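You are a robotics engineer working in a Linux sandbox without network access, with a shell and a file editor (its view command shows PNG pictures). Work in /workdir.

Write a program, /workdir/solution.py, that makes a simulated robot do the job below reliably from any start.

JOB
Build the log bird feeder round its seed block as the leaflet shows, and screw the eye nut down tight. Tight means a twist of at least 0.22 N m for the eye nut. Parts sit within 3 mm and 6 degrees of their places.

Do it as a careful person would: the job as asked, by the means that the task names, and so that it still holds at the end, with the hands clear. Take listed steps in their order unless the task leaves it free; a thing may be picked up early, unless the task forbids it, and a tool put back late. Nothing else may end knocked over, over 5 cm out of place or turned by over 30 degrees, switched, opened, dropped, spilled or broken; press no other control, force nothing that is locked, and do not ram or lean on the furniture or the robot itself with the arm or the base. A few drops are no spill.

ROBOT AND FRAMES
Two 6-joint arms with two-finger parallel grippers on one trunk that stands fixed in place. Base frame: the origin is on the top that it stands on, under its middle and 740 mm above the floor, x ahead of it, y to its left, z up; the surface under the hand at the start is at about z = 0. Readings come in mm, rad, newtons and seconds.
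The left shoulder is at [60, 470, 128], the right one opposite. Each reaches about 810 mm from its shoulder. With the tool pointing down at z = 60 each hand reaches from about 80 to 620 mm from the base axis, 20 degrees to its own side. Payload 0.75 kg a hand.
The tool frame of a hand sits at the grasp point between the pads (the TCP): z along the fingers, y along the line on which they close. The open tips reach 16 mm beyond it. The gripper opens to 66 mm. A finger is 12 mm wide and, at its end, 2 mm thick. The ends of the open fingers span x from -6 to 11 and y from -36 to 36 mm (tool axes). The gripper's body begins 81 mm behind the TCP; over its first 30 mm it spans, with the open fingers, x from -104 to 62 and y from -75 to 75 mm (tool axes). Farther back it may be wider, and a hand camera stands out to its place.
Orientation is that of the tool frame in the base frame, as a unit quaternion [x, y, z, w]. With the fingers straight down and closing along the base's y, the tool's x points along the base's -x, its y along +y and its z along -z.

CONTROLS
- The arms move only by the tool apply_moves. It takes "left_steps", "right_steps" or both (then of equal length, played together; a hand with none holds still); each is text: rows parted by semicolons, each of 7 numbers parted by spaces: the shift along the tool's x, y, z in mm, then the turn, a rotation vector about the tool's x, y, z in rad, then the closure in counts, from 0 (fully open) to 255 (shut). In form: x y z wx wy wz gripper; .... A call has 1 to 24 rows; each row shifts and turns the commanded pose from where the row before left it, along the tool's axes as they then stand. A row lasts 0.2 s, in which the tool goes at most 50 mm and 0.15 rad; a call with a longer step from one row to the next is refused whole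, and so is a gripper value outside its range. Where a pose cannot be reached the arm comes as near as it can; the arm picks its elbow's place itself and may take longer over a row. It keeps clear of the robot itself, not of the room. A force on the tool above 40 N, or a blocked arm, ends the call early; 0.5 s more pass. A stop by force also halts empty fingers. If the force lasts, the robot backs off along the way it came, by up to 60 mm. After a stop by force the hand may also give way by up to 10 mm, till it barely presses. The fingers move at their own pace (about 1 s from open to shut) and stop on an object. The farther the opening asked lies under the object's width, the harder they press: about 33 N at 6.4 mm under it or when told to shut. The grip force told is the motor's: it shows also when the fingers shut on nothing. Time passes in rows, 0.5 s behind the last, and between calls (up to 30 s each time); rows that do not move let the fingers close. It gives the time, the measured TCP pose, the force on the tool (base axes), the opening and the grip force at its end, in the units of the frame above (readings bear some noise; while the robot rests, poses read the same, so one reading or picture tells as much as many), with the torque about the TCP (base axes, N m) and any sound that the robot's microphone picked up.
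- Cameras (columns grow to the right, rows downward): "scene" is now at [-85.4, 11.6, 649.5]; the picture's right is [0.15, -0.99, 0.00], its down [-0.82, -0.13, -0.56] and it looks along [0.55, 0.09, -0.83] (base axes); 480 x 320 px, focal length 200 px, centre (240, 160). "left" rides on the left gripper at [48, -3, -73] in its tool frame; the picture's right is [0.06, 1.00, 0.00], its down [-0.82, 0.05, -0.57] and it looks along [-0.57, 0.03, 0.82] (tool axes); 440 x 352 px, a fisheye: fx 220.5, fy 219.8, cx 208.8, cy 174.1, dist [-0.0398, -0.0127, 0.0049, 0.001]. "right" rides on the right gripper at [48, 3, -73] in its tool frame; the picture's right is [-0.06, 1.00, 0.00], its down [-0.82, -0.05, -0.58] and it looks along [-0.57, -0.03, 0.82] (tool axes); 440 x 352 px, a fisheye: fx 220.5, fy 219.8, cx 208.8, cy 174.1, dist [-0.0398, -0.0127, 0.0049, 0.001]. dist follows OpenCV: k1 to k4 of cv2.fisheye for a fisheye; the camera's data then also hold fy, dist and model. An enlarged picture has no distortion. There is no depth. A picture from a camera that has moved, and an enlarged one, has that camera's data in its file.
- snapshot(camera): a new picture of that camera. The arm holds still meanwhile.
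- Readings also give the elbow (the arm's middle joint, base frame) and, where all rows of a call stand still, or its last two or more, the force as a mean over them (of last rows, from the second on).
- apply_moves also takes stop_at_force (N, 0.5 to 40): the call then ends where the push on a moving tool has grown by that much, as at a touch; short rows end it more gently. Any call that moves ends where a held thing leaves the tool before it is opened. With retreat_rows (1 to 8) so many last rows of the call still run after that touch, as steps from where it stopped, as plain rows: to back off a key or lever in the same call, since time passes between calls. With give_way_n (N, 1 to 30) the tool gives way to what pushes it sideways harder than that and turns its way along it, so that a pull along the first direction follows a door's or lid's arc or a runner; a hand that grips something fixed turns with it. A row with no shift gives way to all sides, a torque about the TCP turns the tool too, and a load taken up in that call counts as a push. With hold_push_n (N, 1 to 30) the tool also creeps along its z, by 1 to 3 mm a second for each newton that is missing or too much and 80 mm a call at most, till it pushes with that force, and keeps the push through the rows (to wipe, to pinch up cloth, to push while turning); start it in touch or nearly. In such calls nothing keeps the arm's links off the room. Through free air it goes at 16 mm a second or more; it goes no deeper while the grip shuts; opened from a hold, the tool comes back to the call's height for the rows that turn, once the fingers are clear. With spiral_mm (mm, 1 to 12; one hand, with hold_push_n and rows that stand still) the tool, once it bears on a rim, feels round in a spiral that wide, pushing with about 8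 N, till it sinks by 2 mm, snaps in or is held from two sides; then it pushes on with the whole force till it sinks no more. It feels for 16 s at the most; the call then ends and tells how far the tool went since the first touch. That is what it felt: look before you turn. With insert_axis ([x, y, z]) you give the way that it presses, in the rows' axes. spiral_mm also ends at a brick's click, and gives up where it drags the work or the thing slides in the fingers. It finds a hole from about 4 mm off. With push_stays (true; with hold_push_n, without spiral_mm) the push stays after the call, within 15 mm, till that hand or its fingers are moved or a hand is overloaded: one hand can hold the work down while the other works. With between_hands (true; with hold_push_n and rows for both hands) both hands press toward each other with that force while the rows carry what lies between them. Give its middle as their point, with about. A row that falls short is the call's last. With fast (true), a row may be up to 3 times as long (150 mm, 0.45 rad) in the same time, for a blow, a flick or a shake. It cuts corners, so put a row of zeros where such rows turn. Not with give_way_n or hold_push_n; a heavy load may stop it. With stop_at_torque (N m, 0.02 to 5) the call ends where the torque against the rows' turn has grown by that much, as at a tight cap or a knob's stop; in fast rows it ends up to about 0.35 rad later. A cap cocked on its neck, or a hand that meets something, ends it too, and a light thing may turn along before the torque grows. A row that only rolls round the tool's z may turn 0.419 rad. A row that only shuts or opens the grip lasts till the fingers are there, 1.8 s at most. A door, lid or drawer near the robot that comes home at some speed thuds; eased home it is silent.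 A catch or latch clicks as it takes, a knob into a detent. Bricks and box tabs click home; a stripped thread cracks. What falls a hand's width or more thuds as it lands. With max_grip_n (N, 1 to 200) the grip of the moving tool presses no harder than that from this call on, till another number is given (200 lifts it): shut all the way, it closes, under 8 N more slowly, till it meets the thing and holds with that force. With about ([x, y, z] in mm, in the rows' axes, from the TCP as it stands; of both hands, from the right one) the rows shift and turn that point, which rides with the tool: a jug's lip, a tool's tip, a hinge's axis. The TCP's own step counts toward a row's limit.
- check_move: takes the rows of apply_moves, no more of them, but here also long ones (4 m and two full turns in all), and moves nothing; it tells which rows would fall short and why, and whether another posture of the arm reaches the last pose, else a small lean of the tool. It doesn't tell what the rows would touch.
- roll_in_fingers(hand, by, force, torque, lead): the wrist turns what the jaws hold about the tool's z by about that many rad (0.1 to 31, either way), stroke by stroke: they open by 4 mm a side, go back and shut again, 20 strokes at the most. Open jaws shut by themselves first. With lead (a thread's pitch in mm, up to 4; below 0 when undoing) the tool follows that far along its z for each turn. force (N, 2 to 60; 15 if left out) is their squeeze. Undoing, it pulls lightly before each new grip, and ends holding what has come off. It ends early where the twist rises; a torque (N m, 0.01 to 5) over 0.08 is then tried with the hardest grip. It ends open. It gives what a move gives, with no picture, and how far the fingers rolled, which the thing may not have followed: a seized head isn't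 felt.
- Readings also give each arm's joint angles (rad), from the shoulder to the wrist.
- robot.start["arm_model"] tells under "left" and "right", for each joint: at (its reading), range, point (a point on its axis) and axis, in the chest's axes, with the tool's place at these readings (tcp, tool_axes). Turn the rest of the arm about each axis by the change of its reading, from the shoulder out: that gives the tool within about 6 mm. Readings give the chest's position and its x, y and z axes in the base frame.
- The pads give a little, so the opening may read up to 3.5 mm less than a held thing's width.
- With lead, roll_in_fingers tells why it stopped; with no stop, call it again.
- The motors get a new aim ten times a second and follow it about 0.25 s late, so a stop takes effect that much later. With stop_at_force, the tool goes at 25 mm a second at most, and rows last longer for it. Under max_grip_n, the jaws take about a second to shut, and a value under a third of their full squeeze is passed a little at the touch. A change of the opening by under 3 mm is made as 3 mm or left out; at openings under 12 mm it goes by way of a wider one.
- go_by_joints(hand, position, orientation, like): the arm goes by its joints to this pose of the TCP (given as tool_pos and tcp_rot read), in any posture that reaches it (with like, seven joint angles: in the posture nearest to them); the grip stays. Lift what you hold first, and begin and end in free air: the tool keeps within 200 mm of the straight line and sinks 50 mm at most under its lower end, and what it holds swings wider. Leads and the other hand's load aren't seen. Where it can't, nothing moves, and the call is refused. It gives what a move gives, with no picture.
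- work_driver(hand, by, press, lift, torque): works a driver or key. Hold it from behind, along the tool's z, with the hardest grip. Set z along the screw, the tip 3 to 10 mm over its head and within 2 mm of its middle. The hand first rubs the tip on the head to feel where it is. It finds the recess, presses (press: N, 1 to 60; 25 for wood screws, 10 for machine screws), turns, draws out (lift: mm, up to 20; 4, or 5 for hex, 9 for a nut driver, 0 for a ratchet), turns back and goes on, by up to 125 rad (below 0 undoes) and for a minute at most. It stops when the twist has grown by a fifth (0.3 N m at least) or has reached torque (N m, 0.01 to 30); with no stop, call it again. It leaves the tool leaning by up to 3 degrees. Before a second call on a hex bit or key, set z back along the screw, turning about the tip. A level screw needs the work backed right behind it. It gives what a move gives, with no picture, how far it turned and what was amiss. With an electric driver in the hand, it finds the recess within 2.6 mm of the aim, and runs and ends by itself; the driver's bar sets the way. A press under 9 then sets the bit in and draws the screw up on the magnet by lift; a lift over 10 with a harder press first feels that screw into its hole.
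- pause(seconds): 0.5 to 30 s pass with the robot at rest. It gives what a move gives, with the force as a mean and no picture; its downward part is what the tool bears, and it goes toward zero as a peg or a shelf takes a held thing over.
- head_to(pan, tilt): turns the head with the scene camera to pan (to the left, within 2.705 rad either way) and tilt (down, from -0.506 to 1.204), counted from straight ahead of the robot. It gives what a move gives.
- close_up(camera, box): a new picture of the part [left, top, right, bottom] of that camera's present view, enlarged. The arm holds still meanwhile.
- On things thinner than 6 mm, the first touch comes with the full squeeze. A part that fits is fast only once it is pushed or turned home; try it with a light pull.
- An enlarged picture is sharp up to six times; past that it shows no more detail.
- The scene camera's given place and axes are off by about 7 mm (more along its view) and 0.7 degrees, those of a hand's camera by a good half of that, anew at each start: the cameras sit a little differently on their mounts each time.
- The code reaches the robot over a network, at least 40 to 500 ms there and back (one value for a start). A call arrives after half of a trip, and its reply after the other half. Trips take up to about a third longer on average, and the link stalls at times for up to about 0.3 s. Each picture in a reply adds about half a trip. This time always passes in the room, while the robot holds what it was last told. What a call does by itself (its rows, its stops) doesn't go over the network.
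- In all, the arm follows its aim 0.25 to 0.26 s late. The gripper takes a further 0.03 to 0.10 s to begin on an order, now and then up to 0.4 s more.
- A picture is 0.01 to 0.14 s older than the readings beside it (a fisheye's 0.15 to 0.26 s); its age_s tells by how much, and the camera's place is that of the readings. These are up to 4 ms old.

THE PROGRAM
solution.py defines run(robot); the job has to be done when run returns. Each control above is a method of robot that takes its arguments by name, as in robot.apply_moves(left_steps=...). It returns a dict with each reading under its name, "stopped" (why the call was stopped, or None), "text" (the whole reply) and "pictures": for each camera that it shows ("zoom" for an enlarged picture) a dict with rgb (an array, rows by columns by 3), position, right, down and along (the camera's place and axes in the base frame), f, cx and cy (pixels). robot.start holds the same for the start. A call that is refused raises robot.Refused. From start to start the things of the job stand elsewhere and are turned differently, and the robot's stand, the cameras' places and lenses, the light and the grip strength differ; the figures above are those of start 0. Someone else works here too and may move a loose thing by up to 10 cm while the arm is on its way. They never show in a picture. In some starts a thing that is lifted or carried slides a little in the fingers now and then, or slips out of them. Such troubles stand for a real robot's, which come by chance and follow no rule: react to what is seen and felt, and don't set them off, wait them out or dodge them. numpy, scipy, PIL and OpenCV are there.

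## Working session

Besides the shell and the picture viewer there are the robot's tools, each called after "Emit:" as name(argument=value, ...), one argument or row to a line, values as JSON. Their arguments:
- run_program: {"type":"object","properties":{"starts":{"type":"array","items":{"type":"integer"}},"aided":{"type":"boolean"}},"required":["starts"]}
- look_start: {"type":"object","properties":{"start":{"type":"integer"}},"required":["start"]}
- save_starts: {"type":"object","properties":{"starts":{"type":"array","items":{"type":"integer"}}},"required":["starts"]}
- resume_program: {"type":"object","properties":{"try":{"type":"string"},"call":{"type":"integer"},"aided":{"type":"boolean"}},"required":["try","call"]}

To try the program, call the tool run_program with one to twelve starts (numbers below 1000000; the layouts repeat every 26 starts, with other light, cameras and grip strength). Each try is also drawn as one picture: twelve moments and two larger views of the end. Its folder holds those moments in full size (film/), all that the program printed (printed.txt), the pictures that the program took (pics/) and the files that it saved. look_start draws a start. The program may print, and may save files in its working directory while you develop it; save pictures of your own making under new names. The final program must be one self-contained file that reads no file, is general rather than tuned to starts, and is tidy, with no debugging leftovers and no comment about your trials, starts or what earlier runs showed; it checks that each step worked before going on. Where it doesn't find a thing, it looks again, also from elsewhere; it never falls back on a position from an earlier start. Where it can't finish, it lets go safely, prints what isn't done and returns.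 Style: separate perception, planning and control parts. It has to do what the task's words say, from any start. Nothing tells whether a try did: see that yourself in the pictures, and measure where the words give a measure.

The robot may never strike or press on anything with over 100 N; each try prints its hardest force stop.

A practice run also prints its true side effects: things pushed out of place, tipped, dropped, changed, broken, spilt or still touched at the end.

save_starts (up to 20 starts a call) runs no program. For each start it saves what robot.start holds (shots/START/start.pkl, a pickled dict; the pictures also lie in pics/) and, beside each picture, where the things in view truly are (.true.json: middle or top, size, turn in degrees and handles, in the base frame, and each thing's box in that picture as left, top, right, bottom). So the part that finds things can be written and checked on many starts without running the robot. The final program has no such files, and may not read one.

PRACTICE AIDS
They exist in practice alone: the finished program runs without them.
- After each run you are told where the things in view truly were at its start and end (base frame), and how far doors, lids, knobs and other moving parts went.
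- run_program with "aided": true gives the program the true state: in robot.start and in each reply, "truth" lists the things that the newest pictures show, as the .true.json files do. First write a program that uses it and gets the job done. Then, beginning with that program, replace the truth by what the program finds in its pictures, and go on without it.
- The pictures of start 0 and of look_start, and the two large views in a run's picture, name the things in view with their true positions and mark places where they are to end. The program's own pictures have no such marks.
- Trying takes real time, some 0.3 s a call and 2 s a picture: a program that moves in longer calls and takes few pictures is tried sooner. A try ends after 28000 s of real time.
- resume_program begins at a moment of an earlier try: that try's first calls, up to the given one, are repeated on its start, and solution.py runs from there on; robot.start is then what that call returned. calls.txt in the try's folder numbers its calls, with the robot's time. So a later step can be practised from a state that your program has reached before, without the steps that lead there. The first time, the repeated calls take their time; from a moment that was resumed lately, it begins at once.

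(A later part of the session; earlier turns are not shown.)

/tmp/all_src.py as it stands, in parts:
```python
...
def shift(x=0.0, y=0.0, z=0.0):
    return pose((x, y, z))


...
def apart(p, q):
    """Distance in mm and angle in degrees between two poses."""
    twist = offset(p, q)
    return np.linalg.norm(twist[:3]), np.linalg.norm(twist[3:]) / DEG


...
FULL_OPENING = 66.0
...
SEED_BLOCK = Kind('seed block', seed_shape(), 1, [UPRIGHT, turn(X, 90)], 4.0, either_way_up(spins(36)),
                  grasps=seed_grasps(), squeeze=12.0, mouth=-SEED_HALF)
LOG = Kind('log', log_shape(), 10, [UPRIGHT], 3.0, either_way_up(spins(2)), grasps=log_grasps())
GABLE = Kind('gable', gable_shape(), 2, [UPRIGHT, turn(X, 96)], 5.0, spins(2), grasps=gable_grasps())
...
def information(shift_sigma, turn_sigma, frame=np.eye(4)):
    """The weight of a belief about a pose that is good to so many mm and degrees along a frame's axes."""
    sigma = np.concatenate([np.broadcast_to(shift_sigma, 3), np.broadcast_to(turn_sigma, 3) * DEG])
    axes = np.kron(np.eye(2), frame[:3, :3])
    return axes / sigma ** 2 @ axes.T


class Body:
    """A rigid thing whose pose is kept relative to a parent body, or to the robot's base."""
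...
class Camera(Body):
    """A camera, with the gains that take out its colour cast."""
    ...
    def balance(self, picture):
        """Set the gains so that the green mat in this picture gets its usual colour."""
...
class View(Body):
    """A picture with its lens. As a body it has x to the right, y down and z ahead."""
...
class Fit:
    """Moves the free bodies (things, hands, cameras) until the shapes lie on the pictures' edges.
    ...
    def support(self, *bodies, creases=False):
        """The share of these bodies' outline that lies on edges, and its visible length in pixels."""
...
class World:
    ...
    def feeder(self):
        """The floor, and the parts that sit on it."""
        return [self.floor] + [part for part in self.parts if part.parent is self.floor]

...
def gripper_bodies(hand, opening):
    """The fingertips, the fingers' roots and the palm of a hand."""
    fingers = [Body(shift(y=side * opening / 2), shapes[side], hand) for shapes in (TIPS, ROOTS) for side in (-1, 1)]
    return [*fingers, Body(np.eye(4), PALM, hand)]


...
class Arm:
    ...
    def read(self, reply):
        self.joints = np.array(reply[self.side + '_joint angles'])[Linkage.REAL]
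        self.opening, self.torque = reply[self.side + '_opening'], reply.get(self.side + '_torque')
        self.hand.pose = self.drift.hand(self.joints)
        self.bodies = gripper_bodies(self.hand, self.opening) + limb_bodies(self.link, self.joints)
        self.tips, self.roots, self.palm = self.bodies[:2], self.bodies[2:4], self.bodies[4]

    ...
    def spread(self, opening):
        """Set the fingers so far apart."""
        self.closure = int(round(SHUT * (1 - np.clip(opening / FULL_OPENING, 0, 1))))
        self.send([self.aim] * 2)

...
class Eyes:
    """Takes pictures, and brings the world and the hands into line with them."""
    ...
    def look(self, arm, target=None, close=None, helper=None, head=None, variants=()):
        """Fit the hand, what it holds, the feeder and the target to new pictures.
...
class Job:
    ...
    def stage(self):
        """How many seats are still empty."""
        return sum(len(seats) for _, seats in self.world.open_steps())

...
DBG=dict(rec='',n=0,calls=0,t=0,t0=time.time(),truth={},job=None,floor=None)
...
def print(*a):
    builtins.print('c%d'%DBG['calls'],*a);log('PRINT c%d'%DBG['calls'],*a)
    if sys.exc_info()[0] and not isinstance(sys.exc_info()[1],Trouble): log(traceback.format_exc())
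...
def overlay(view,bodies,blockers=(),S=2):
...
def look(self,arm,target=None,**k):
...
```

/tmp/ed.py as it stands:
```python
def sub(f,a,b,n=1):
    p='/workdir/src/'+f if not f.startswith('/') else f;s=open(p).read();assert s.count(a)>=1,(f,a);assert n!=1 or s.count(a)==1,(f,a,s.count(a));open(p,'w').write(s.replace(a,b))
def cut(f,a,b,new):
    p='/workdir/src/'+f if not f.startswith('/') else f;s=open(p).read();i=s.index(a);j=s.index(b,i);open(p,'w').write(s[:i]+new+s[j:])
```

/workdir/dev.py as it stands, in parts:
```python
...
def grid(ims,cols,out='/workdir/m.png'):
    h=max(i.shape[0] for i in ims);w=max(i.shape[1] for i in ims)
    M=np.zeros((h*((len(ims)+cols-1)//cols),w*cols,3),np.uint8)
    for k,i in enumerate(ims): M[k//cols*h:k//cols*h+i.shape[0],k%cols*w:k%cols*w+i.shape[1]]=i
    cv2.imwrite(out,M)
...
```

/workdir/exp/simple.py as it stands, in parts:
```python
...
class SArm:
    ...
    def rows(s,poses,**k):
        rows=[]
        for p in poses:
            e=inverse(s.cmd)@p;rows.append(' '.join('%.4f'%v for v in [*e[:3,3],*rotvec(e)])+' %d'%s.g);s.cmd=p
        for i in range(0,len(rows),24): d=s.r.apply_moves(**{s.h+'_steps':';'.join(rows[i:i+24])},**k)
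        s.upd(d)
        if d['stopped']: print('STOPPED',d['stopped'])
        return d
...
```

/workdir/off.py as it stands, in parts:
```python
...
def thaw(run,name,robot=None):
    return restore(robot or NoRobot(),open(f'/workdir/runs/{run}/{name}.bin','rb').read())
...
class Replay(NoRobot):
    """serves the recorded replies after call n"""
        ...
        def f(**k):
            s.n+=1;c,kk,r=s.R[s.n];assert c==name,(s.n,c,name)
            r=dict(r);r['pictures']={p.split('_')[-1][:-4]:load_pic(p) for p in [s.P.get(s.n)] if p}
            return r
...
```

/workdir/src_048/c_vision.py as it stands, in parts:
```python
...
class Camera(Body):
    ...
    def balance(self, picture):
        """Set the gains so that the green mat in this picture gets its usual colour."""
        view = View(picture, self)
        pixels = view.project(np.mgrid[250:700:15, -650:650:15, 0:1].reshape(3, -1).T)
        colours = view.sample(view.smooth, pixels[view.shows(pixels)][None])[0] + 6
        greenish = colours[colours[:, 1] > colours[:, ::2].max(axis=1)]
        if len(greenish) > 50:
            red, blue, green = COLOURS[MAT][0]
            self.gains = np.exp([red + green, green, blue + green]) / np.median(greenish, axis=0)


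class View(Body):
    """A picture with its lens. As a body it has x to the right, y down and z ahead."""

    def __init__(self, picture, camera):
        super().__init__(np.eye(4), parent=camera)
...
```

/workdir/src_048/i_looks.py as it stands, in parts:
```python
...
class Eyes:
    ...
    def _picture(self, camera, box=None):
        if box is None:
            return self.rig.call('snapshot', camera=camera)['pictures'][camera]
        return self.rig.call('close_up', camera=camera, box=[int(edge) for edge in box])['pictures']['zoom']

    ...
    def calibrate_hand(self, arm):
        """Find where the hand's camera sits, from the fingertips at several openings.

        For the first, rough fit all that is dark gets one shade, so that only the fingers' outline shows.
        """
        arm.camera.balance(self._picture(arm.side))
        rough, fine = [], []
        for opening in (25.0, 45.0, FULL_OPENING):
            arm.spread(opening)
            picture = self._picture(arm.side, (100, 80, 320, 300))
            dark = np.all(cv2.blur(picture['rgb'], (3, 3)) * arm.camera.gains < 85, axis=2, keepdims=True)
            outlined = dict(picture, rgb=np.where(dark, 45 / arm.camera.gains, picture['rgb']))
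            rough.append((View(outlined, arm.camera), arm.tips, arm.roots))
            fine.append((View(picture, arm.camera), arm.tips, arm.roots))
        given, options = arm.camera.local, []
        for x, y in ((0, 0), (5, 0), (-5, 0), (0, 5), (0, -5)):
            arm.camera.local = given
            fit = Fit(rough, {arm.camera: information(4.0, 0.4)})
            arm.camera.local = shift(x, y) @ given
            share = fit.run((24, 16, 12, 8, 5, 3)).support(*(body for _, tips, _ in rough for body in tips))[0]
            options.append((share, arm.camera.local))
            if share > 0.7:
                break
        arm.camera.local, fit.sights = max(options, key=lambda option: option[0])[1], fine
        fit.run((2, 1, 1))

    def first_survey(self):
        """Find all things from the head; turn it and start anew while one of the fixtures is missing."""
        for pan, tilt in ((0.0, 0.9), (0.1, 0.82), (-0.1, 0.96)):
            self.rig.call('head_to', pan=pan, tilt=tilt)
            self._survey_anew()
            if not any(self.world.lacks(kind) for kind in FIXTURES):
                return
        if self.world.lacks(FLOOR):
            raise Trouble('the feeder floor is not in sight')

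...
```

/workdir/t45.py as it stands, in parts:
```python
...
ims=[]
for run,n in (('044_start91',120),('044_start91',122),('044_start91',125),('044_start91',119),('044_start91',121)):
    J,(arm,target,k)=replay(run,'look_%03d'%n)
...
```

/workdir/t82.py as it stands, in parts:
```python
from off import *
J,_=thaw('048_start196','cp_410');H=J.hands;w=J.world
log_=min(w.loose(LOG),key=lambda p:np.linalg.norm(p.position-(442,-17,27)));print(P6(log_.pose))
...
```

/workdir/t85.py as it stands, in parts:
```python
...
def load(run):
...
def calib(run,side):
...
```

View /tmp/m.png

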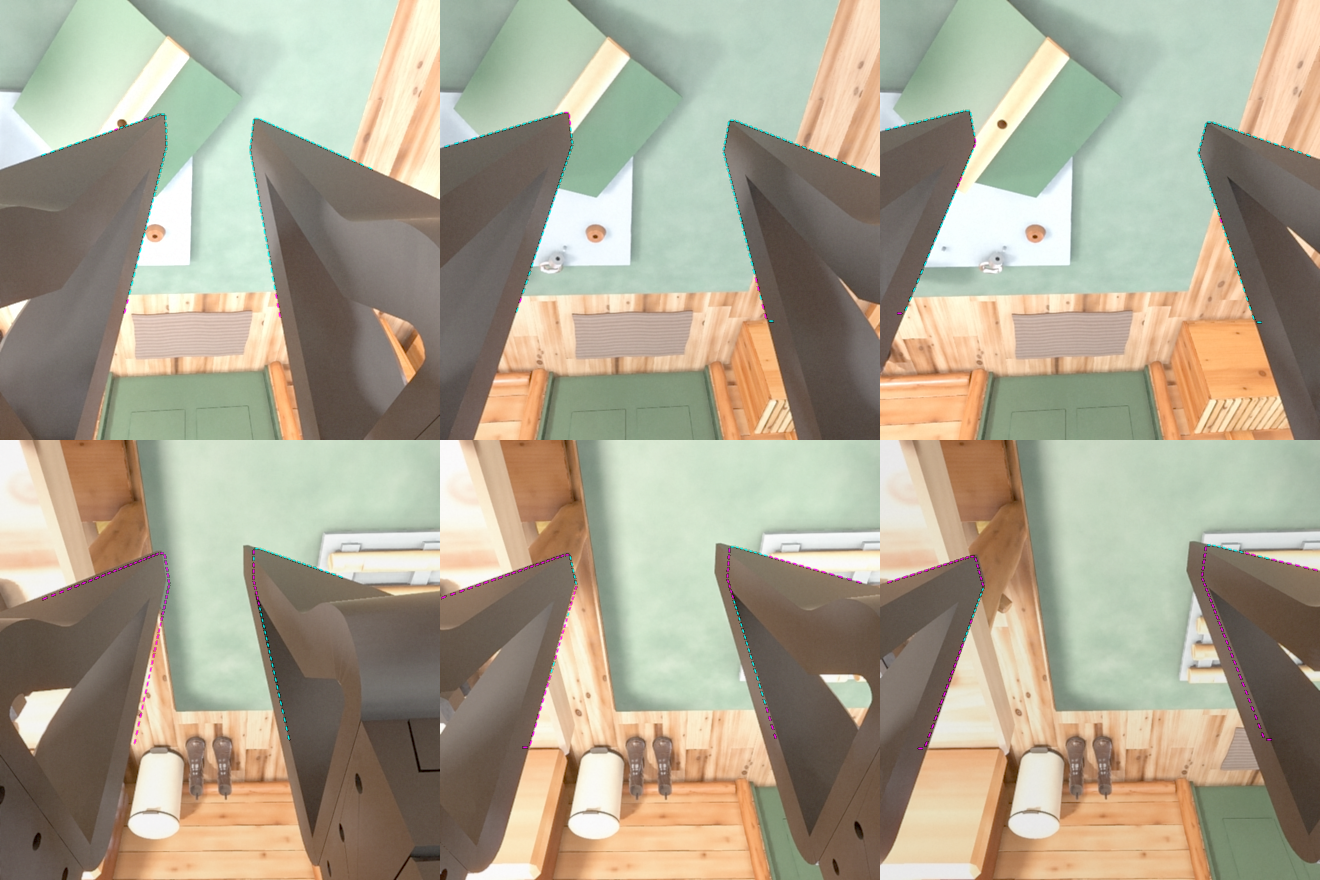

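```bash
cd /workdir && cat > t86.py <<'E'
from t85 import *
ims=[]
for run in ('048_start196','044_start101','044_start91','045_start122','048_start192','044_start108'):
    arm,S,sup,d,t=calib(run,'right')
    v=S[1][0];g=arm.camera.gains;print(run,g.round(2))
    b=cv2.blur(v.rgb,(3,3))*g
    dark=np.all(b<85,axis=2)
    im=overlay(v,S[1][1],S[1][2],1)
    ims+= [cv2.resize(im,(330,330)),cv2.resize(np.repeat(dark[...,None],3,2).astype(np.uint8)*255,(330,330))]
grid(ims,4,'/tmp/m.png')
E
python3 t86.py
```

```text
048_start196 [1.1 1.1 1.2]
044_start101 [1.1 1.1 1.2]
044_start91 [1.1 1.1 1.2]
045_start122 [1.  1.1 1.1]
048_start192 [1.2 1.2 1.3]
044_start108 [1.5 1.5 1.7]
```

View /tmp/m.png

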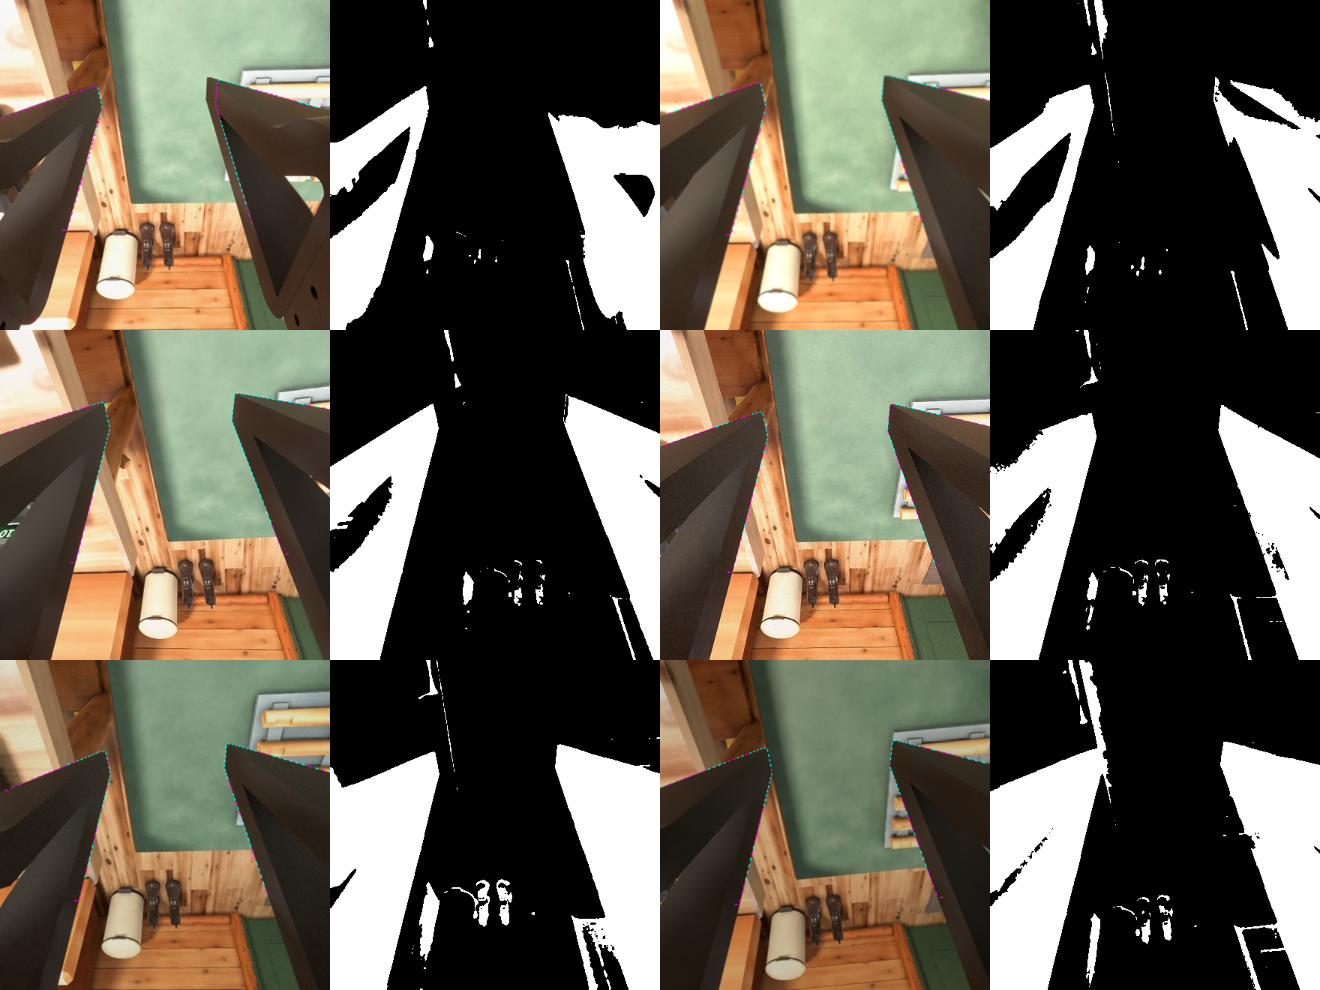

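```bash
cd /workdir && cat > t87.py <<'E'
from t85 import *
runs=sorted(os.path.basename(p) for p in glob.glob('/workdir/runs/04[4-8]_*'))
def setup(run,side):
    r,given,pic,shots,reading=load(run)[side]
    hand=Body(reading);cam=Camera(given,hand);cam.balance(pic)
    S=[]
    for op,p in shots:
        b=gripper_bodies(hand,op);S.append((p,b[:2],b[2:4]))
    return cam,given,S
def flat(p,cam,th):
    dark=np.all(cv2.blur(p['rgb'],(3,3))*cam.gains<th,axis=2,keepdims=True)
    return dict(p,rgb=np.where(dark,45/cam.gains,p['rgb']))
def grey(p,cam):
    g=(p['rgb']*cam.gains).mean(axis=2,keepdims=True)
    return dict(p,rgb=g/cam.gains)
for run in runs:
  for side in ('left','right'):
    cam,given,S=setup(run,side);tips=[b for _,t,_ in S for b in t];res=[]
    fine=[(View(p,cam),t,r) for p,t,r in S]
    for th in (70,85,100,115):
        rough=[(View(flat(p,cam,th),cam),t,r) for p,t,r in S]
        cam.local=given;f=Fit(rough,{cam:information(4.0,0.4)});s1=f.run((24,16,12,8,5,3)).support(*tips)[0]
        f.sights=fine;s2=f.run((2,1,1)).support(*tips)[0];res.append((s1,s2,cam.local))
    best=max(res,key=lambda r:r[1])[2]
    d=[apart(r[2],best)[0] for r in res]
    if max(d)>0.7 or res[1][1]<0.6: print(run[:3],run[9:],side,*['%.2f %.2f %.1f |'%(r[0],r[1],e) for r,e in zip(res,d)])
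E
python3 t87.py
```

```text
044 101 right 0.65 0.60 0.0 | 0.80 0.59 0.0 | 0.90 0.60 0.0 | 0.92 0.60 0.0 |
044 108 right 0.69 0.56 0.0 | 0.89 0.56 0.0 | 0.93 0.56 0.0 | 0.92 0.56 0.0 |
045 122 right 0.65 0.52 0.0 | 0.84 0.52 0.0 | 0.90 0.53 0.0 | 0.94 0.52 0.0 |
045 124 right 0.69 0.59 0.0 | 0.88 0.60 0.0 | 0.93 0.60 0.0 | 0.89 0.60 0.0 |
048 192 right 0.78 0.60 0.0 | 0.96 0.60 0.0 | 0.96 0.60 0.0 | 0.94 0.60 0.0 |
048 196 right 0.39 0.34 11.2 | 0.45 0.33 9.3 | 0.84 0.50 0.0 | 0.95 0.50 0.0 |
```

```bash
cd /workdir && sed -e 's/for th in (70,85,100,115)/for th in (100,110,120,135)/' -e 's/if max(d)>0.7 or res\[1\]\[1\]<0.6/if max(d)>0.7 or min(r[0] for r in res[:3])<0.8/' t87.py > /tmp/t87b.py && cp /tmp/t87b.py t87b.py && python3 t87b.py; cat /tmp/ed.py
```

```text
044 104 right 0.88 0.75 0.0 | 0.82 0.76 0.0 | 0.79 0.75 0.0 | 0.72 0.76 0.0 |
044 86 right 0.82 0.83 0.0 | 0.79 0.83 0.0 | 0.74 0.83 0.0 | 0.61 0.83 0.0 |
045 116 left 0.91 0.87 0.0 | 0.86 0.87 0.0 | 0.78 0.87 0.0 | 0.63 0.86 0.0 |
045 116 right 0.88 0.76 0.0 | 0.84 0.76 0.0 | 0.78 0.76 0.0 | 0.73 0.77 0.0 |
045 120 right 0.89 0.71 0.0 | 0.84 0.71 0.0 | 0.80 0.71 0.0 | 0.65 0.71 0.0 |
045 123 right 0.85 0.88 0.0 | 0.81 0.88 0.0 | 0.77 0.88 0.0 | 0.69 0.88 0.0 |
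045 124 left 0.85 0.84 0.0 | 0.81 0.84 0.0 | 0.76 0.84 0.0 | 0.67 0.83 0.0 |
046 128 right 0.80 0.82 0.0 | 0.77 0.83 0.0 | 0.72 0.83 0.0 | 0.51 0.83 0.0 |
046 129 right 0.93 0.79 0.0 | 0.87 0.79 0.0 | 0.80 0.79 0.0 | 0.70 0.78 0.0 |
046 143 left 0.91 0.88 0.0 | 0.84 0.88 0.0 | 0.73 0.88 0.0 | 0.57 0.88 0.0 |
046 149 left 0.94 0.82 0.0 | 0.89 0.82 0.0 | 0.76 0.82 0.0 | 0.68 0.82 0.0 |
047 158 left 0.91 0.88 0.0 | 0.80 0.88 0.0 | 0.75 0.88 0.0 | 0.44 0.88 0.0 |
047 158 right 0.81 0.88 0.0 | 0.76 0.88 0.0 | 0.69 0.88 0.0 | 0.51 0.88 0.0 |
047 161 left 0.93 0.90 0.0 | 0.86 0.89 0.0 | 0.73 0.89 0.0 | 0.52 0.89 0.0 |
047 161 right 0.89 0.80 0.0 | 0.83 0.81 0.0 | 0.78 0.80 0.0 | 0.70 0.80 0.0 |
047 164 right 0.90 0.87 0.0 | 0.83 0.87 0.0 | 0.77 0.88 0.0 | 0.66 0.88 0.0 |
048 180 right 0.85 0.76 0.0 | 0.82 0.75 0.0 | 0.77 0.75 0.0 | 0.69 0.76 0.0 |
048 181 right 0.85 0.72 0.0 | 0.80 0.72 0.0 | 0.75 0.72 0.0 | 0.53 0.72 0.0 |
048 184 left 0.86 0.95 0.0 | 0.79 0.95 0.0 | 0.75 0.95 0.0 | 0.60 0.95 0.0 |
048 184 right 0.80 0.84 0.0 | 0.76 0.84 0.0 | 0.67 0.84 0.0 | 0.55 0.84 0.0 |
048 186 right 0.89 0.72 0.0 | 0.82 0.73 0.0 | 0.78 0.73 0.0 | 0.71 0.73 0.0 |
048 188 right 0.84 0.86 0.0 | 0.78 0.85 0.0 | 0.71 0.85 0.0 | 0.47 0.86 0.0 |
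048 190 right 0.90 0.74 0.0 | 0.84 0.74 0.0 | 0.79 0.74 0.0 | 0.74 0.74 0.0 |
def sub(f,a,b,n=1):
    p='/workdir/src/'+f if not f.startswith('/') else f;s=open(p).read();assert s.count(a)>=1,(f,a);assert n!=1 or s.count(a)==1,(f,a,s.count(a));open(p,'w').write(s.replace(a,b))
def cut(f,a,b,new):
    p='/workdir/src/'+f if not f.startswith('/') else f;s=open(p).read();i=s.index(a);j=s.index(b,i);open(p,'w').write(s[:i]+new+s[j:])
```

```bash
cd /workdir && python3 - <<'E'
exec(open('/tmp/ed.py').read())
cut('i_looks.py','        arm.camera.balance(self._picture(arm.side))\n','    def first_survey(self):','''        camera, shots = arm.camera, []
        camera.balance(self._picture(arm.side))
        for opening in (25.0, 45.0, FULL_OPENING):
            arm.spread(opening)
            shots.append((self._picture(arm.side, (100, 80, 320, 300)), arm.tips, arm.roots))
        given, options = camera.local, []
        for (x, y), level in itertools.product(((0, 0), (5, 0), (-5, 0), (0, 5), (0, -5)), (105, 130, 85)):
            camera.local = given
            fit = Fit([(View(camera.flattened(picture, level), camera), *fingers) for picture, *fingers in shots],
                      {camera: information(4.0, 0.4)})
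            camera.local = shift(x, y) @ given
            share = fit.run((24, 16, 12, 8, 5, 3)).support(*(body for _, tips, _ in shots for body in tips))[0]
            options.append((share, camera.local))
            if share > 0.75:
                break
        camera.local = max(options, key=lambda option: option[0])[1]
        fit.sights = [(View(picture, camera), *fingers) for picture, *fingers in shots]
        fit.run((2, 1, 1))

''')
sub('c_vision.py','''            self.gains = np.exp([red + green, green, blue + green]) / np.median(greenish, axis=0)
''','''            self.gains = np.exp([red + green, green, blue + green]) / np.median(greenish, axis=0)

    def flattened(self, picture, level):
        """A picture of this camera in which all that is darker than a level has one black shade."""
        dark = np.all(cv2.blur(picture['rgb'], (3, 3)) * self.gains < level, axis=2, keepdims=True)
        return dict(picture, rgb=np.where(dark, 45 / self.gains, picture['rgb']))
''')
E
cat off.py | head -70; cat t83.py; cat exp/dbg.py
```

```text
"""offline loader with the debug layer: from off import *"""
import glob,os,json,sys
_src=''.join(open(f).read() for f in sorted(glob.glob('/workdir/'+os.environ.get('SRC','src')+'/*.py')))+'\n'+open('/workdir/exp/dbg.py').read()
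open('/tmp/all_src.py','w').write(_src)
os.makedirs('/tmp/off',exist_ok=True);os.chdir('/tmp/off')
exec(compile(_src,'/tmp/all_src.py','exec'))
import builtins
print=builtins.print
def log(*a):
    if not QUIET: builtins.print(*a)
QUIET=os.environ.get("QUIET")
class NoRobot:
    class Refused(Exception): pass
def thaw(run,name,robot=None):
    return restore(robot or NoRobot(),open(f'/workdir/runs/{run}/{name}.bin','rb').read())
def grid(ims,cols,out='/workdir/m.png'):
    h=max(i.shape[0] for i in ims);w=max(i.shape[1] for i in ims)
    M=np.zeros((h*((len(ims)+cols-1)//cols),w*cols,3),np.uint8)
    for k,i in enumerate(ims): M[k//cols*h:k//cols*h+i.shape[0],k%cols*w:k%cols*w+i.shape[1]]=i
    cv2.imwrite(out,M)
def load_pic(path):
    d=json.load(open(path.replace('.png','.json')))
    d={k:(np.array(v) if isinstance(v,list) else v) for k,v in d.items()}
    d['rgb']=cv2.imread(path)[:,:,::-1].copy()
    return d
def replies(run):
    f=open(f'/workdir/runs/{run}/replies.pkl','rb');out={}
    while True:
        try: n,c,k,r=pickle.load(f)
        except EOFError: return out
        out[n]=(c,k,r)
class Replay(NoRobot):
    """serves the recorded replies after call n"""
    def __init__(s,run,n=0):
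        s.run,s.n,s.R=run,n,replies(run)
        pics=sorted((int(os.path.basename(p).split('_')[0]),p) for p in glob.glob(f'/workdir/runs/{run}/pics/*.png'))
        calls=[n for n,(c,k,r) in s.R.items() if c in('snapshot','close_up')]
        s.P=dict(zip(calls,[p for n,p in pics if n]))
    def __getattr__(s,name):
        if name.startswith('_'): raise AttributeError(name)
        def f(**k):
            s.n+=1;c,kk,r=s.R[s.n];assert c==name,(s.n,c,name)
            r=dict(r);r['pictures']={p.split('_')[-1][:-4]:load_pic(p) for p in [s.P.get(s.n)] if p}
            return r
        return f
def replay(run,name):
    rb=Replay(run);J,extra=thaw(run,name,rb);rb.n=DBG['calls'];return J,extra
from off import *
def relook(run,n):
    J,(arm,target,k)=thaw(run,'look_%03d'%n)
    J.rig.robot=Replay(run,DBG['calls']);DBG['n']=n-1
    return J,arm,target,k
run=sys.argv[1]
for n in map(int,sys.argv[2:]):
    J,arm,target,k=relook(run,n)
    old=Eyes._find_notches
    def fn(s,sights,part,before):
        keep=part.pose
        for al in range(-30,31,5):
            part.pose=before@shift(x=al)
            for sl in ((2.0,1.2),(4.0,2.0,1.2)):
                part.pose=before@shift(x=al)
                f=Fit([(v,[part],b) for v,_,b in sights],{part:s._belief(part)}).run(sl)
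                print(al,'-> %.1f'%(inverse(before)@part.pose)[0,3],'rim %.2f/%d'%f.support(part),'all %.2f/%d'%f.support(part,creases=True),true_of(part)[:26],end=' | ')
            print()
        part.pose=keep
        return old(s,sights,part,before)
    Eyes._find_notches=fn
    J.eyes.look(arm,target,**k);Eyes._find_notches=old
import pickle,time,traceback,io,zlib,base64,sys,builtins
np.set_printoptions(precision=1,suppress=True,linewidth=250)
DBG=dict(rec='',n=0,calls=0,t=0,t0=time.time(),truth={},job=None,floor=None)
def log(*a):
    with open('log.txt','a') as f: builtins.print(*a,file=f)
def print(*a):
    builtins.print('c%d'%DBG['calls'],*a);log('PRINT c%d'%DBG['calls'],*a)
    if sys.exc_info()[0] and not isinstance(sys.exc_info()[1],Trouble): log(traceback.format_exc())
def tilt_of(d): return np.arccos(np.clip(unit(d)[2],-1,1))/DEG
def P6(p): return np.r_[p[:3,3],Rotation.from_matrix(p[:3,:3]).as_euler('ZYX',degrees=True)]
def D6(a,b): return offset(a,b)*[1,1,1,57.3,57.3,57.3]
def overlay(view,bodies,blockers=(),S=2):
    im=cv2.resize(view.rgb[:,:,::-1].clip(0,255).astype(np.uint8),None,fx=S,fy=S,interpolation=cv2.INTER_CUBIC)
    tr=Trace(view,list(bodies),[*bodies,*[b for b in blockers if b not in bodies]])
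    if len(tr.local):
        tr.scan(3);e,m=tr.match(tr.points(),1.2)
        for p,a,s,mm in zip(tr.pixels,tr.across,tr.span,m):
            t=a[::-1]*(1,-1)*s*0.25
            cv2.line(im,tuple((((p-t+.5)*S-.5)*16).astype(int)),tuple((((p+t+.5)*S-.5)*16).astype(int)),(255,255,0) if mm>0.4 else (255,0,255),1,cv2.LINE_AA,4)
    return im
TNAME={'floor':'feeder floor','log':'notched log','gable':'gable','seed block':'seed block','roof':'feeder roof','collar':'copper collar','eye nut':'eye nut'}
def true_of(part):
    """my error against the truth, both relative to the floor"""
    w=DBG['job'].world;f=DBG['floor']
    if f is None or part.kind.name not in TNAME: return ''
    yaw=heading(w.floor.pose[:3,0]);ty=yaw+wrapped(f['yaw']-yaw,90)
    into=w.floor.pose@inverse(shift(*f['centre'][:2])@turn(Z,ty))
    T=[(np.linalg.norm(carry(into,t['centre'])-part.middle),k,t) for k,t in enumerate(DBG['truth']) if t['name']==TNAME[part.kind.name]]
    if not T: return 'T none'
    t=min(T)[2];my=heading(part.pose[:3,0])+(90 if part.kind is ROOF else 0)
    return 'Terr %s yaw %.0f tilt %.0f/%s'%(part.middle-carry(into,t['centre']),wrapped(my-yaw-t['yaw']+ty,180),tilt_of(part.pose[:3,2]),t.get('tilt'))
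def wrap(cls,name,before=None,after=None):
    old=getattr(cls,name)
    def new(self,*a,**k):
        if before: before(self,*a,**k)
        r=old(self,*a,**k)
        if after: after(r,self,*a,**k)
        return r
    setattr(cls,name,new)
_look=Eyes.look
def look(self,arm,target=None,**k):
    DBG['n']+=1;n=DBG['n'];_run=Fit.run;last=[]
    open('look_%03d.bin'%n,'wb').write(freeze(DBG['job'],(arm,target,k)))
    def run(f,s):
        _run(f,s)
        if not last:
            seen=list(dict.fromkeys(p for _,B,_ in f.sights for p in B));f.txt='share %.2f/%d'%f.support(*seen)
            f.txt+=''.join(' %.2f/%d'%f.support(p) for p in (target,arm.held) if p in seen)
            f.views=[(v,B,bl) for v,B,bl in f.sights if B]
        last.append(f);return f
    Fit.run=run;before=arm.drift.hand(arm.joints);held=arm.held and arm.held.local;fl=self.world.floor.pose;tp=target and target.pose;DBG['rec']=''
    try: return _look(self,arm,target,**k)
    finally:
        Fit.run=_run;f=last[0] if last else None
        for i,(v,B,bl) in enumerate(f.views if f else ()):
            cv2.imwrite(f'L{n:03d}_{i}.jpg',overlay(v,B+(arm.tips if v.parent is arm.camera else []),bl,1.5),[cv2.IMWRITE_JPEG_QUALITY,85])
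        log(f"  L{n} c{DBG['calls']} {arm.side[0]}",f and f.txt,'hand',D6(arm.hand.pose,before),*(['held',D6(arm.held.local,held)] if held is not None else []),
            *(['tgt',D6(target.pose,tp)] if target else []),'fl',D6(self.world.floor.pose,fl)[[0,1,5]],true_of(target or arm.held) if target or arm.held else '',DBG['rec'])
Eyes.look=look
_slide=best_slide
def best_slide(view,bodies,*a):
    r=_slide(view,bodies,*a);DBG['rec']=DBG.get('rec','')+' slide %.2f'%r[1]+(str(D6(r[0],bodies[0].pose)) if r[1]>0.05 else '');return r
_bestfit=best_fit
def best_fit(s,part,starts,*b):
    p=part.pose;r=_bestfit(s,part,starts,*b);DBG['rec']+=' BEST %s %.2f'%(D6(part.pose,p),r[0]);return r
_call=Rig.call
def call(self,c,**k):
    r=_call(self,c,**k);DBG['calls']+=1;DBG['t']=r.get('t',DBG['t']);DBG['last']=r
    if r.get('pictures') and 'truth' in r and (c=='snapshot' or not DBG['truth']): DBG['truth']=r['truth']
    for t in r.get('truth',()) if c in('snapshot','close_up') else ():
        if t['name']=='feeder floor': DBG['floor']=t
    with open('replies.pkl','ab') as f: pickle.dump((DBG['calls'],c,k,{a:b for a,b in r.items() if a!='pictures' and (a!='truth' or c in('snapshot','close_up'))}),f)
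    if r['stopped'] or any(w in r['text'].lower() for w in ('sound','short','thud','click','crack')): log('  !!',DBG['calls'],c,r['stopped'],'|',' / '.join(l for l in r['text'].split('\n') if not l.startswith(('left','right','t:','chest','head p','stopped','truth')))[:300])
    return r
Rig.call=call
wrap(Arm,'squeeze',after=lambda r,s,f:log('  grip',s.side,s.opening,DBG['last'][s.side+'_finger_force']))
def show(w):
    log(' | '.join(p.kind.name[-4:]+'?'*(not p.sure)+str(P6(p.pose).round(0).astype(int).tolist()).replace(', ',',') for p in w.parts if p.parent is None))
_pano=Eyes._panorama
def pano(self): DBG['pano']=_pano(self);return DBG['pano']
Eyes._panorama=pano
def surveyed(r,s):
    show(s.world);v=DBG['pano'];cv2.imwrite('S%04d.jpg'%DBG['calls'],overlay(v,[p for p in s.world.parts],s.blockers(v),1),[cv2.IMWRITE_JPEG_QUALITY,85])
def presurvey(s): log('survey c',DBG['calls']);open('survey_%04d.bin'%DBG['calls'],'wb').write(freeze(DBG['job'],None))
wrap(Eyes,'first_survey',after=surveyed);wrap(Eyes,'survey',presurvey,surveyed)
def preexplore(s,arm,kind,place): log('explore',kind.name,place,arm.side,P6(arm.hand.pose));open('explore_%04d.bin'%DBG['calls'],'wb').write(freeze(DBG['job'],(arm,kind,place)))
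wrap(Eyes,'explore',preexplore,lambda r,s,arm,kind,place:log('  ->',[(P6(p.pose),p.sure) for p in s.world.loose(kind) if np.linalg.norm(p.middle-place)<100 or kind.count==1]))
wrap(Eyes,'judge',after=lambda r,s,arm,p:log('    judged',p.kind.name,p.sure,'%.2f %.2f'%r[:2],D6(r[2],p.local),true_seat(p)))
def true_seat(p): return 'SEAT '+true_of(p)
wrap(Hands,'take',lambda s,g:log('take',g.part.kind.name,'cost %.1f'%g.cost,g.arm.side,P6(g.part.pose),P6(g.part.pose@g.tool),'w',g.width))
wrap(Hands,'hand_over',lambda s,a,p,g:log('hand-over',P6(p),'cost %.1f'%g.cost,'w',g.width))
wrap(Hands,'put_down',lambda s,a,p:log('put down',P6(p)))
wrap(Hands,'perch',lambda s,c:log('perch',P6(c.pose)))
wrap(Hands,'watch',after=lambda r,s,*a:log('watch',r and P6(r.camera.pose)))
wrap(Hands,'sight_rod',after=lambda r,s,*a:log('  sighted',[(p.kind.name,P6(p.local)) for p in s.world.feeder() if p.kind in (ROOF,COLLAR)]))
_dip=Arm.dip
def dip(s,d):
    p=s.hand.position;_dip(s,d);log('    dip %.1f moved'%d,s.hand.position-p)
Arm.dip=dip
wrap(Job,'make_room',lambda s,p:log('make room',p.kind.name))
wrap(Hands,'misfit',after=lambda r,s,*a:log('    misfit',sys._getframe(2).f_code.co_name,np.round(r,1).tolist()))
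wrap(Job,'check',lambda s,p:log('check',p.kind.name))
TW=[]
wrap(TwistGauge,'twist',after=lambda r,*a:TW.append(round(float(r),2)))
def stroked(r,s,nut): log('stroke',TW,'z %.1f'%nut.local[2,3],'floor',P6(s.world.floor.pose)[[0,1,3]],[(t['centre'],t['yaw']) for t in DBG['truth'] if t['name'] in('eye nut','feeder floor')]);TW.clear()
wrap(Hands,'stroke',after=stroked)
def _names():
    d={}
    for k,v in list(globals().items()):
        if isinstance(v,(type,Kind,Shape)) and getattr(v,'__module__',__name__)==__name__: d[k]=v
        if isinstance(v,Kind): d[k+'.shape']=v.shape
    for s in (-1,1): d[f'TIPS{s}']=TIPS[s];d[f'ROOTS{s}']=ROOTS[s]
    return d
def freeze(J,extra):
    ids={id(v):k for k,v in _names().items()};ids[id(J.rig.robot)]='robot'
    for b in [*J.world.parts,*J.rig.bodies(),J.world.room]:
        if b and b.stamp is not None: ids[id(b.stamp)]='none'
    for a in ('rgb','smooth','colour'):
        if getattr(J.eyes.wide,a,None) is not None: ids[id(getattr(J.eyes.wide,a))]='none'
    class P(pickle.Pickler):
        def persistent_id(s,o): return ids.get(id(o))
    f=io.BytesIO();P(f).dump((J,extra,{k:DBG[k] for k in ('n','calls','t','floor')}));return zlib.compress(f.getvalue(),1)
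def restore(robot,blob=None):
    names=_names();names['robot']=robot;names['none']=None
    class U(pickle.Unpickler):
        def persistent_load(s,k): return names[k]
    J,extra,d=U(io.BytesIO(zlib.decompress(blob or base64.b64decode(CHECKPOINT)))).load();DBG.update(d);DBG['job']=J
    if not hasattr(J.world,'room'): J.world.room=surroundings(J.world.table)
    for a in J.rig.arms: a.drift.__dict__.setdefault('misses',0)
    return J,extra
def checkpoint(J):
    if J.world.floor: open('cp_%d.bin'%DBG['calls'],'wb').write(freeze(J,None))
    log('CP',DBG['calls'],'stage',J.stage(),'try',J.tries[J.stage()],'t',round(DBG['t']),'real',round(time.time()-DBG['t0']))
    if DBG.get('stop') and DBG['stop'](J): raise SystemExit
wrap(Job,'advance',checkpoint)
def run(robot):
    if 'CHECKPOINT' in globals(): job=restore(robot)[0];job.tries[job.stage()]-=1
    else: job=Job(robot)
    DBG['job']=job
    try: job.work()
    except SystemExit: pass
    except Exception: log(traceback.format_exc());builtins.print(traceback.format_exc()[-600:])
    try: job.finish()
    except Exception: log(traceback.format_exc());builtins.print(traceback.format_exc()[-600:])
    print('t',round(DBG['t']),'real',round(time.time()-DBG['t0']))
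```

```bash
cd /workdir && python3 t85.py '04[4-8]_*' | grep '<<<' | cut -c1-150; grep -n "" runs/048_start188/log.txt | awk -F: '$1>=0' | grep -n -E "PRINT|judged|check|survey|hand-over|CP " | cut -c1-190 | sed -n '1,400p' | awk '/hand-over/{f++} f>=2' | head -50
```

```text
044 101 0.87 0.86 [ 0.4  0.4 -0.9 -0.1 -0.2 -0.1] 0.2s 0.43 0.77 [-3.1  0.8  1.5  0.3 -0.   0.1] 0.2s <<<
044 108 0.78 0.86 [-3.3  3.3  7.4 -0.1 -0.  -0.3] 0.2s 0.55 0.58 [-2.1 -3.5  3.9 -0.1 -0.  -0.1] 0.2s <<<
044 91 0.89 0.97 [  3.6   1.2 -10.8  -0.1  -0.2  -0.1] 0.2s 0.47 0.75 [-7.9 -2.7  4.6 -0.  -0.5  0.5] 0.2s <<<
045 122 0.79 0.84 [-1.8 -1.5  5.6 -0.2 -0.1  0.1] 0.2s 0.53 0.52 [-4.7 -1.3  4.8 -0.  -0.2  0.2] 0.2s <<<
045 124 0.86 0.82 [ 4.3  0.2 -3.5 -0.3  0.  -0.2] 0.2s 0.59 0.61 [ 1.3 -0.6 -4.9  0.1 -0.2 -0. ] 0.2s <<<
048 192 0.78 0.73 [-2.7  3.   5.4  0.1 -0.3  0. ] 0.2s 0.53 0.67 [ 0.  -2.   1.   0.1 -0.2  0.2] 0.2s <<<
048 196 0.90 0.88 [-0.2  1.2  2.3 -0.5  0.3  0.3] 0.2s 0.43 0.57 [  2.5   4.4 -10.2  -0.    0.    0.2] 0.2s <<<
117:117:hand-over [356.5 -24.8 142.4  70.4 -55.3  18.2] cost 7.2 w 22.0
133:133:    judged log True 0.71 0.46 [ 0.4  1.2 -0.2 -0.6  0.3 -0.4] SEAT Terr [ 1.5 -0.3  0. ] yaw 0 tilt 180/180
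134:134:CP 276 stage 9 try 1 t 522 real 736
148:148:    judged log True 0.73 0.16 [ 0.1  0.4 -0.3  0.5  0.1  0.2] SEAT Terr [ 1.7 -0.5  0. ] yaw 0 tilt 0/0
149:149:CP 303 stage 8 try 1 t 572 real 804
165:165:    judged log True 0.73 0.34 [ 0.9  0.3 -0.5 -0.9 -0.  -0.1] SEAT Terr [ 1.3 -0.5  0. ] yaw 0 tilt 0/0
166:166:CP 328 stage 7 try 1 t 615 real 860
185:185:    judged log True 0.80 0.29 [ 0.5  0.1  0.  -0.2 -1.4  0.2] SEAT Terr [ 1.5 -0.7  0. ] yaw 0 tilt 0/0
186:186:CP 369 stage 6 try 1 t 682 real 948
190:190:hand-over [356.5 -24.8 142.4  70.4 -55.3  18.2] cost 5.7 w 22.0
194:194:PRINT c389 Trouble: there is no room for the left hand
195:195:CP 389 stage 6 try 2 t 727 real 1014
196:196:survey c 395
198:198:hand-over [367.4  -1.8 188.   45.9 -57.4  53.6] cost 6.2 w 22.0
221:221:    judged log False 0.64 1.63 [-1.4  2.9  3.  -7.7 -1.6  2.1] SEAT Terr [2.5 2.7 0. ] yaw -2 tilt 180/172
222:222:CP 448 stage 5 try 1 t 839 real 1222
223:223:check log
225:225:    judged log False 0.66 1.12 [-2.8  1.1 -0.5 -4.4 -0.8  0.6] SEAT Terr [2.5 2.6 0. ] yaw -2 tilt 180/172
227:227:    judged log True 0.59 0.68 [-1.8  0.2  0.5 -2.1 -0.9 -0.4] SEAT Terr [2.5 2.6 0. ] yaw -2 tilt 180/172
238:238:    judged gable False 0.28 10.27 [-23.4  14.9  -0.5  -0.4  -3.   28.8] SEAT Terr [ 63.8 104.2 115.5] yaw -13 tilt 0/90
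239:239:CP 481 stage 4 try 1 t 909 real 1319
240:240:check gable
242:242:    judged gable False 0.26 9.54 [ -8.3  24.4  -0.1  -0.    2.4 -12.1] SEAT Terr [ 63.7 104.3 115.5] yaw -13 tilt 0/90
244:244:    judged gable False 0.22 8.10 [ -3.4 -15.5   0.4   0.3  -0.8 -40.5] SEAT Terr [ 63.9 104.1 115.5] yaw -13 tilt 0/90
246:246:    judged gable False 0.26 8.80 [ -4.1  23.4   0.1   1.3   2.9 -11.8] SEAT Terr [ 63.7 104.3 115.5] yaw -13 tilt 0/90
247:247:check log
249:249:    judged log False 0.37 8.92 [-24.1   0.5   0.5   0.9  -1.   39.1] SEAT Terr [20.5 10.6  6. ] yaw -15 tilt 180/155
251:251:    judged log False 0.42 1.74 [-4.5  1.3  3.9  0.7 -0.1  5. ] SEAT Terr [20.5 10.6  6. ] yaw -15 tilt 180/155
253:253:    judged log False 0.43 1.59 [-4.3  0.4  3.6  2.5 -1.   4.1] SEAT Terr [20.5 10.6  6. ] yaw -15 tilt 180/155
254:254:check log
256:256:    judged log False 0.37 11.59 [ -3.7   4.2  -1.1   0.1 -58.   -0.7] SEAT Terr [-0.6 -1.6 32. ] yaw 1 tilt 0/0
258:258:    judged log False 0.38 1.50 [-3.8 -1.4  1.1  2.4  2.4 -0.2] SEAT Terr [-0.5 -1.6 32. ] yaw 1 tilt 0/0
260:260:    judged log False 0.36 5.28 [-4.   4.8 -1.1 -0.4 26.4 -0.6] SEAT Terr [-0.5 -1.7 32. ] yaw 1 tilt 0/0
261:261:check log
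263:263:    judged log False 0.43 15.59 [-0.2 -1.2  0.6 77.9 -3.   2.2] SEAT Terr [-0.7 -1.5 32. ] yaw 0 tilt 0/0
265:265:    judged log False 0.35 16.42 [  2.5  24.3  -1.3  76.  -21.3 -22.8] SEAT Terr [-0.7 -1.5 32. ] yaw 0 tilt 0/0
267:267:    judged log False 0.41 15.27 [-0.3 -1.   0.3 76.3 -2.   2.1] SEAT Terr [-0.7 -1.5 32. ] yaw 0 tilt 0/0
268:268:check log
270:270:    judged log False 0.82 0.87 [ 0.4  0.8  2.   0.2 -3.1  3.1] SEAT Terr [ 0.7 -0.5 -3. ] yaw -3 tilt 0/3
272:272:    judged log True 0.78 0.82 [ 0.3  0.8  2.   0.2 -2.8  3. ] SEAT Terr [ 0.7 -0.5 -3. ] yaw -3 tilt 0/3
306:306:PRINT c583 Trouble: no hand can take the log
307:307:CP 583 stage 8 try 2 t 1113 real 1585
308:308:survey c 584
334:334:PRINT c630 Trouble: the gable is not where it was
335:335:CP 630 stage 8 try 3 t 1217 real 1706
336:336:survey c 631
400:400:PRINT c742 Trouble: there is no room for the left hand
401:401:CP 742 stage 8 try 4 t 1432 real 1996
402:402:survey c 743
404:404:check log
```

```bash
cd /workdir && cat > t88.py <<'E'
# supports of laid parts in the looks of a run
import os;os.environ['QUIET']='1'
from off import *
Eyes.look=_look
run=sys.argv[1];a,b=int(sys.argv[2]),int(sys.argv[3]);rb=Replay(run);rows=[]
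_run=Fit.run
for n in range(a,b,int(sys.argv[4]) if len(sys.argv)>4 else 1):
    try: J,(arm,target,k)=thaw(run,'look_%03d'%n)
    except FileNotFoundError: break
    rb.n=c=DBG['calls'];J.rig.robot=rb
    class Done(Exception): pass
    def r(f,s):
        _run(f,s);seen=list(dict.fromkeys(p for _,B,_ in f.sights for p in B))
        for p in J.world.feeder():
            if p in seen and p is not target and p.kind in (LOG,GABLE,SEED_BLOCK) and p.sure: rows.append((n,c,p.kind.name,round(p.local[2,3]),*f.support(p),f.support(*seen)[0],J.stage()))
        raise Done
    Fit.run=r
    try: J.eyes.look(arm,target,**k)
    except Done: pass
    Fit.run=_run
low=[r for r in rows if r[5]>150 and r[4]<0.35]
print(run,len(rows),'rows; low:',len(low))
for r in low[:int(os.environ.get('N',14))]: print('  L%d c%d %s z%d %.2f/%d all %.2f stage %d'%r)
E
grep -E "^  L[0-9]+ c(39[0-9]|4[0-8][0-9]) " runs/048_start188/log.txt | cut -c1-60 | head -30; (time N=40 python3 t88.py 048_start188 58 85) 2>&1 | head -50
```

```text
  L78 c404 r share 0.60/2459 0.84/589 hand [-0.   0.3 -0.5 -
  L79 c409 l share 0.61/3432 0.81/1032 hand [ 0.1 -0.  -1.  
  L80 c412 l share 0.61/3386 0.80/1010 hand [-0.2 -0.1  0.7 
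  L81 c423 l share 0.53/2467 0.70/577 hand [-0.6  0.7  2.2 -
  L82 c425 l share 0.46/2311 0.56/587 hand [ 0.  -0.1 -0.4 -
  L83 c429 l share 0.47/2370 0.55/597 hand [-0.1  0.7 -0.   
  L84 c437 l share 0.49/2428 0.58/600 hand [ 0.  -0.1 -0.2 -
  L85 c440 l share 0.48/2466 0.59/600 hand [-0.   0.   0.2 -
  L86 c442 l share 0.49/2456 0.58/601 hand [-0.1  0.1  0.   
  L87 c448 l share 0.53/2896 0.65/491 hand [-0.2  0.2 -0.  -
  L88 c451 l share 0.57/3829 0.66/440 hand [-0.1 -0.2  0.  -
  L89 c454 l share 0.54/3609 0.60/410 hand [-0.   0.  -0.3 -
  L90 c459 l share 0.73/2416 0.85/791 hand [ 0.3  0.6 -0.   
  L91 c470 l share 0.63/2354 0.83/818 hand [ 0.  -0.4  0.1  
  L92 c472 l share 0.59/2453 0.82/829 hand [-0.4 -0.  -0.1 -
  L93 c481 l share 0.52/2465 0.19/427 hand [ 0.3 -0.4 -0.2 -
  L94 c484 l share 0.53/2985 0.19/399 hand [-0.3 -0.4  0.3 -
  L95 c487 l share 0.49/3099 0.11/379 hand [-1.   0.3  0.6  
Traceback (most recent call last):
  File "/workdir/t88.py", line 4, in <module>
    Eyes.look=_look
              ^^^^^
NameError: name '_look' is not defined. Did you mean: 'look'?

real	0m2.224s
user	0m2.851s
sys	0m0.291s
```

```bash
cd /workdir && sed -i 's/^Eyes.look=_look/import off;Eyes.look=off._look/' t88.py && (time N=44 python3 t88.py 048_start188 70 90) 2>&1 | head -50
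```

```text
048_start188 196 rows; low: 22
  L78 c403 log z83 0.21/191 all 0.60 stage 6
  L78 c403 log z99 0.26/270 all 0.60 stage 6
  L79 c407 log z83 0.20/189 all 0.61 stage 6
  L79 c407 log z99 0.29/315 all 0.61 stage 6
  L80 c410 log z83 0.24/189 all 0.61 stage 6
  L80 c410 log z99 0.29/299 all 0.61 stage 6
  L81 c422 log z83 0.26/305 all 0.53 stage 6
  L81 c422 log z99 0.21/202 all 0.53 stage 6
  L81 c422 log z51 0.23/164 all 0.53 stage 6
  L82 c424 log z83 0.12/401 all 0.46 stage 6
  L82 c424 log z51 0.25/180 all 0.46 stage 6
  L83 c428 log z83 0.14/395 all 0.47 stage 6
  L84 c436 log z83 0.12/364 all 0.49 stage 6
  L85 c439 log z83 0.09/368 all 0.48 stage 6
  L85 c439 log z51 0.34/180 all 0.48 stage 6
  L86 c441 log z83 0.10/363 all 0.49 stage 6
  L87 c447 log z83 0.18/337 all 0.53 stage 5
  L87 c447 log z99 0.07/228 all 0.53 stage 5
  L88 c450 log z83 0.26/213 all 0.57 stage 5
  L88 c450 log z99 0.13/303 all 0.57 stage 5
  L89 c453 log z83 0.18/219 all 0.54 stage 5
  L89 c453 log z99 0.12/306 all 0.54 stage 5

real	0m12.687s
user	0m21.840s
sys	0m0.285s
```

```bash
cd /workdir && export OMP_NUM_THREADS=1 OPENBLAS_NUM_THREADS=1; (for r in 048_start180 048_start184 047_start157 048_start192; do N=8 python3 t88.py $r 10 200 3; done) > /tmp/a.txt 2>&1 & (sleep 3; for r in 048_start181 048_start186 047_start164 047_start173; do N=8 python3 t88.py $r 10 200 3; done) > /tmp/b.txt 2>&1; wait; cat /tmp/a.txt /tmp/b.txt
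```

```text
048_start180 375 rows; low: 1
  L88 c453 log z99 0.31/402 all 0.72 stage 3
048_start184 376 rows; low: 4
  L49 c238 log z35 0.34/171 all 0.62 stage 10
  L97 c488 gable z115 0.14/161 all 0.67 stage 2
  L136 c859 log z99 0.14/235 all 0.70 stage 0
  L148 c988 log z99 0.12/231 all 0.70 stage 0
047_start157 390 rows; low: 5
  L79 c390 log z35 0.33/275 all 0.68 stage 3
  L79 c390 log z83 0.25/165 all 0.68 stage 3
  L79 c390 log z67 0.33/270 all 0.68 stage 3
  L82 c425 log z83 0.26/173 all 0.68 stage 3
  L82 c425 log z67 0.33/268 all 0.68 stage 3
048_start192 383 rows; low: 5
  L70 c324 log z51 0.32/186 all 0.65 stage 6
  L73 c335 log z35 0.31/163 all 0.67 stage 5
  L79 c359 log z35 0.35/155 all 0.61 stage 4
  L79 c359 log z83 0.21/151 all 0.61 stage 4
  L97 c469 log z35 0.28/182 all 0.69 stage 2
048_start181 398 rows; low: 3
  L103 c580 gable z115 0.35/229 all 0.71 stage 3
  L103 c580 log z83 0.34/161 all 0.71 stage 3
  L175 c1233 log z99 0.02/169 all 0.75 stage 0
048_start186 396 rows; low: 0
047_start164 379 rows; low: 1
  L130 c748 log z99 0.02/168 all 0.74 stage 0
047_start173 441 rows; low: 2
  L109 c564 gable z115 0.05/150 all 0.72 stage 2
  L112 c583 gable z115 0.03/150 all 0.72 stage 2
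```

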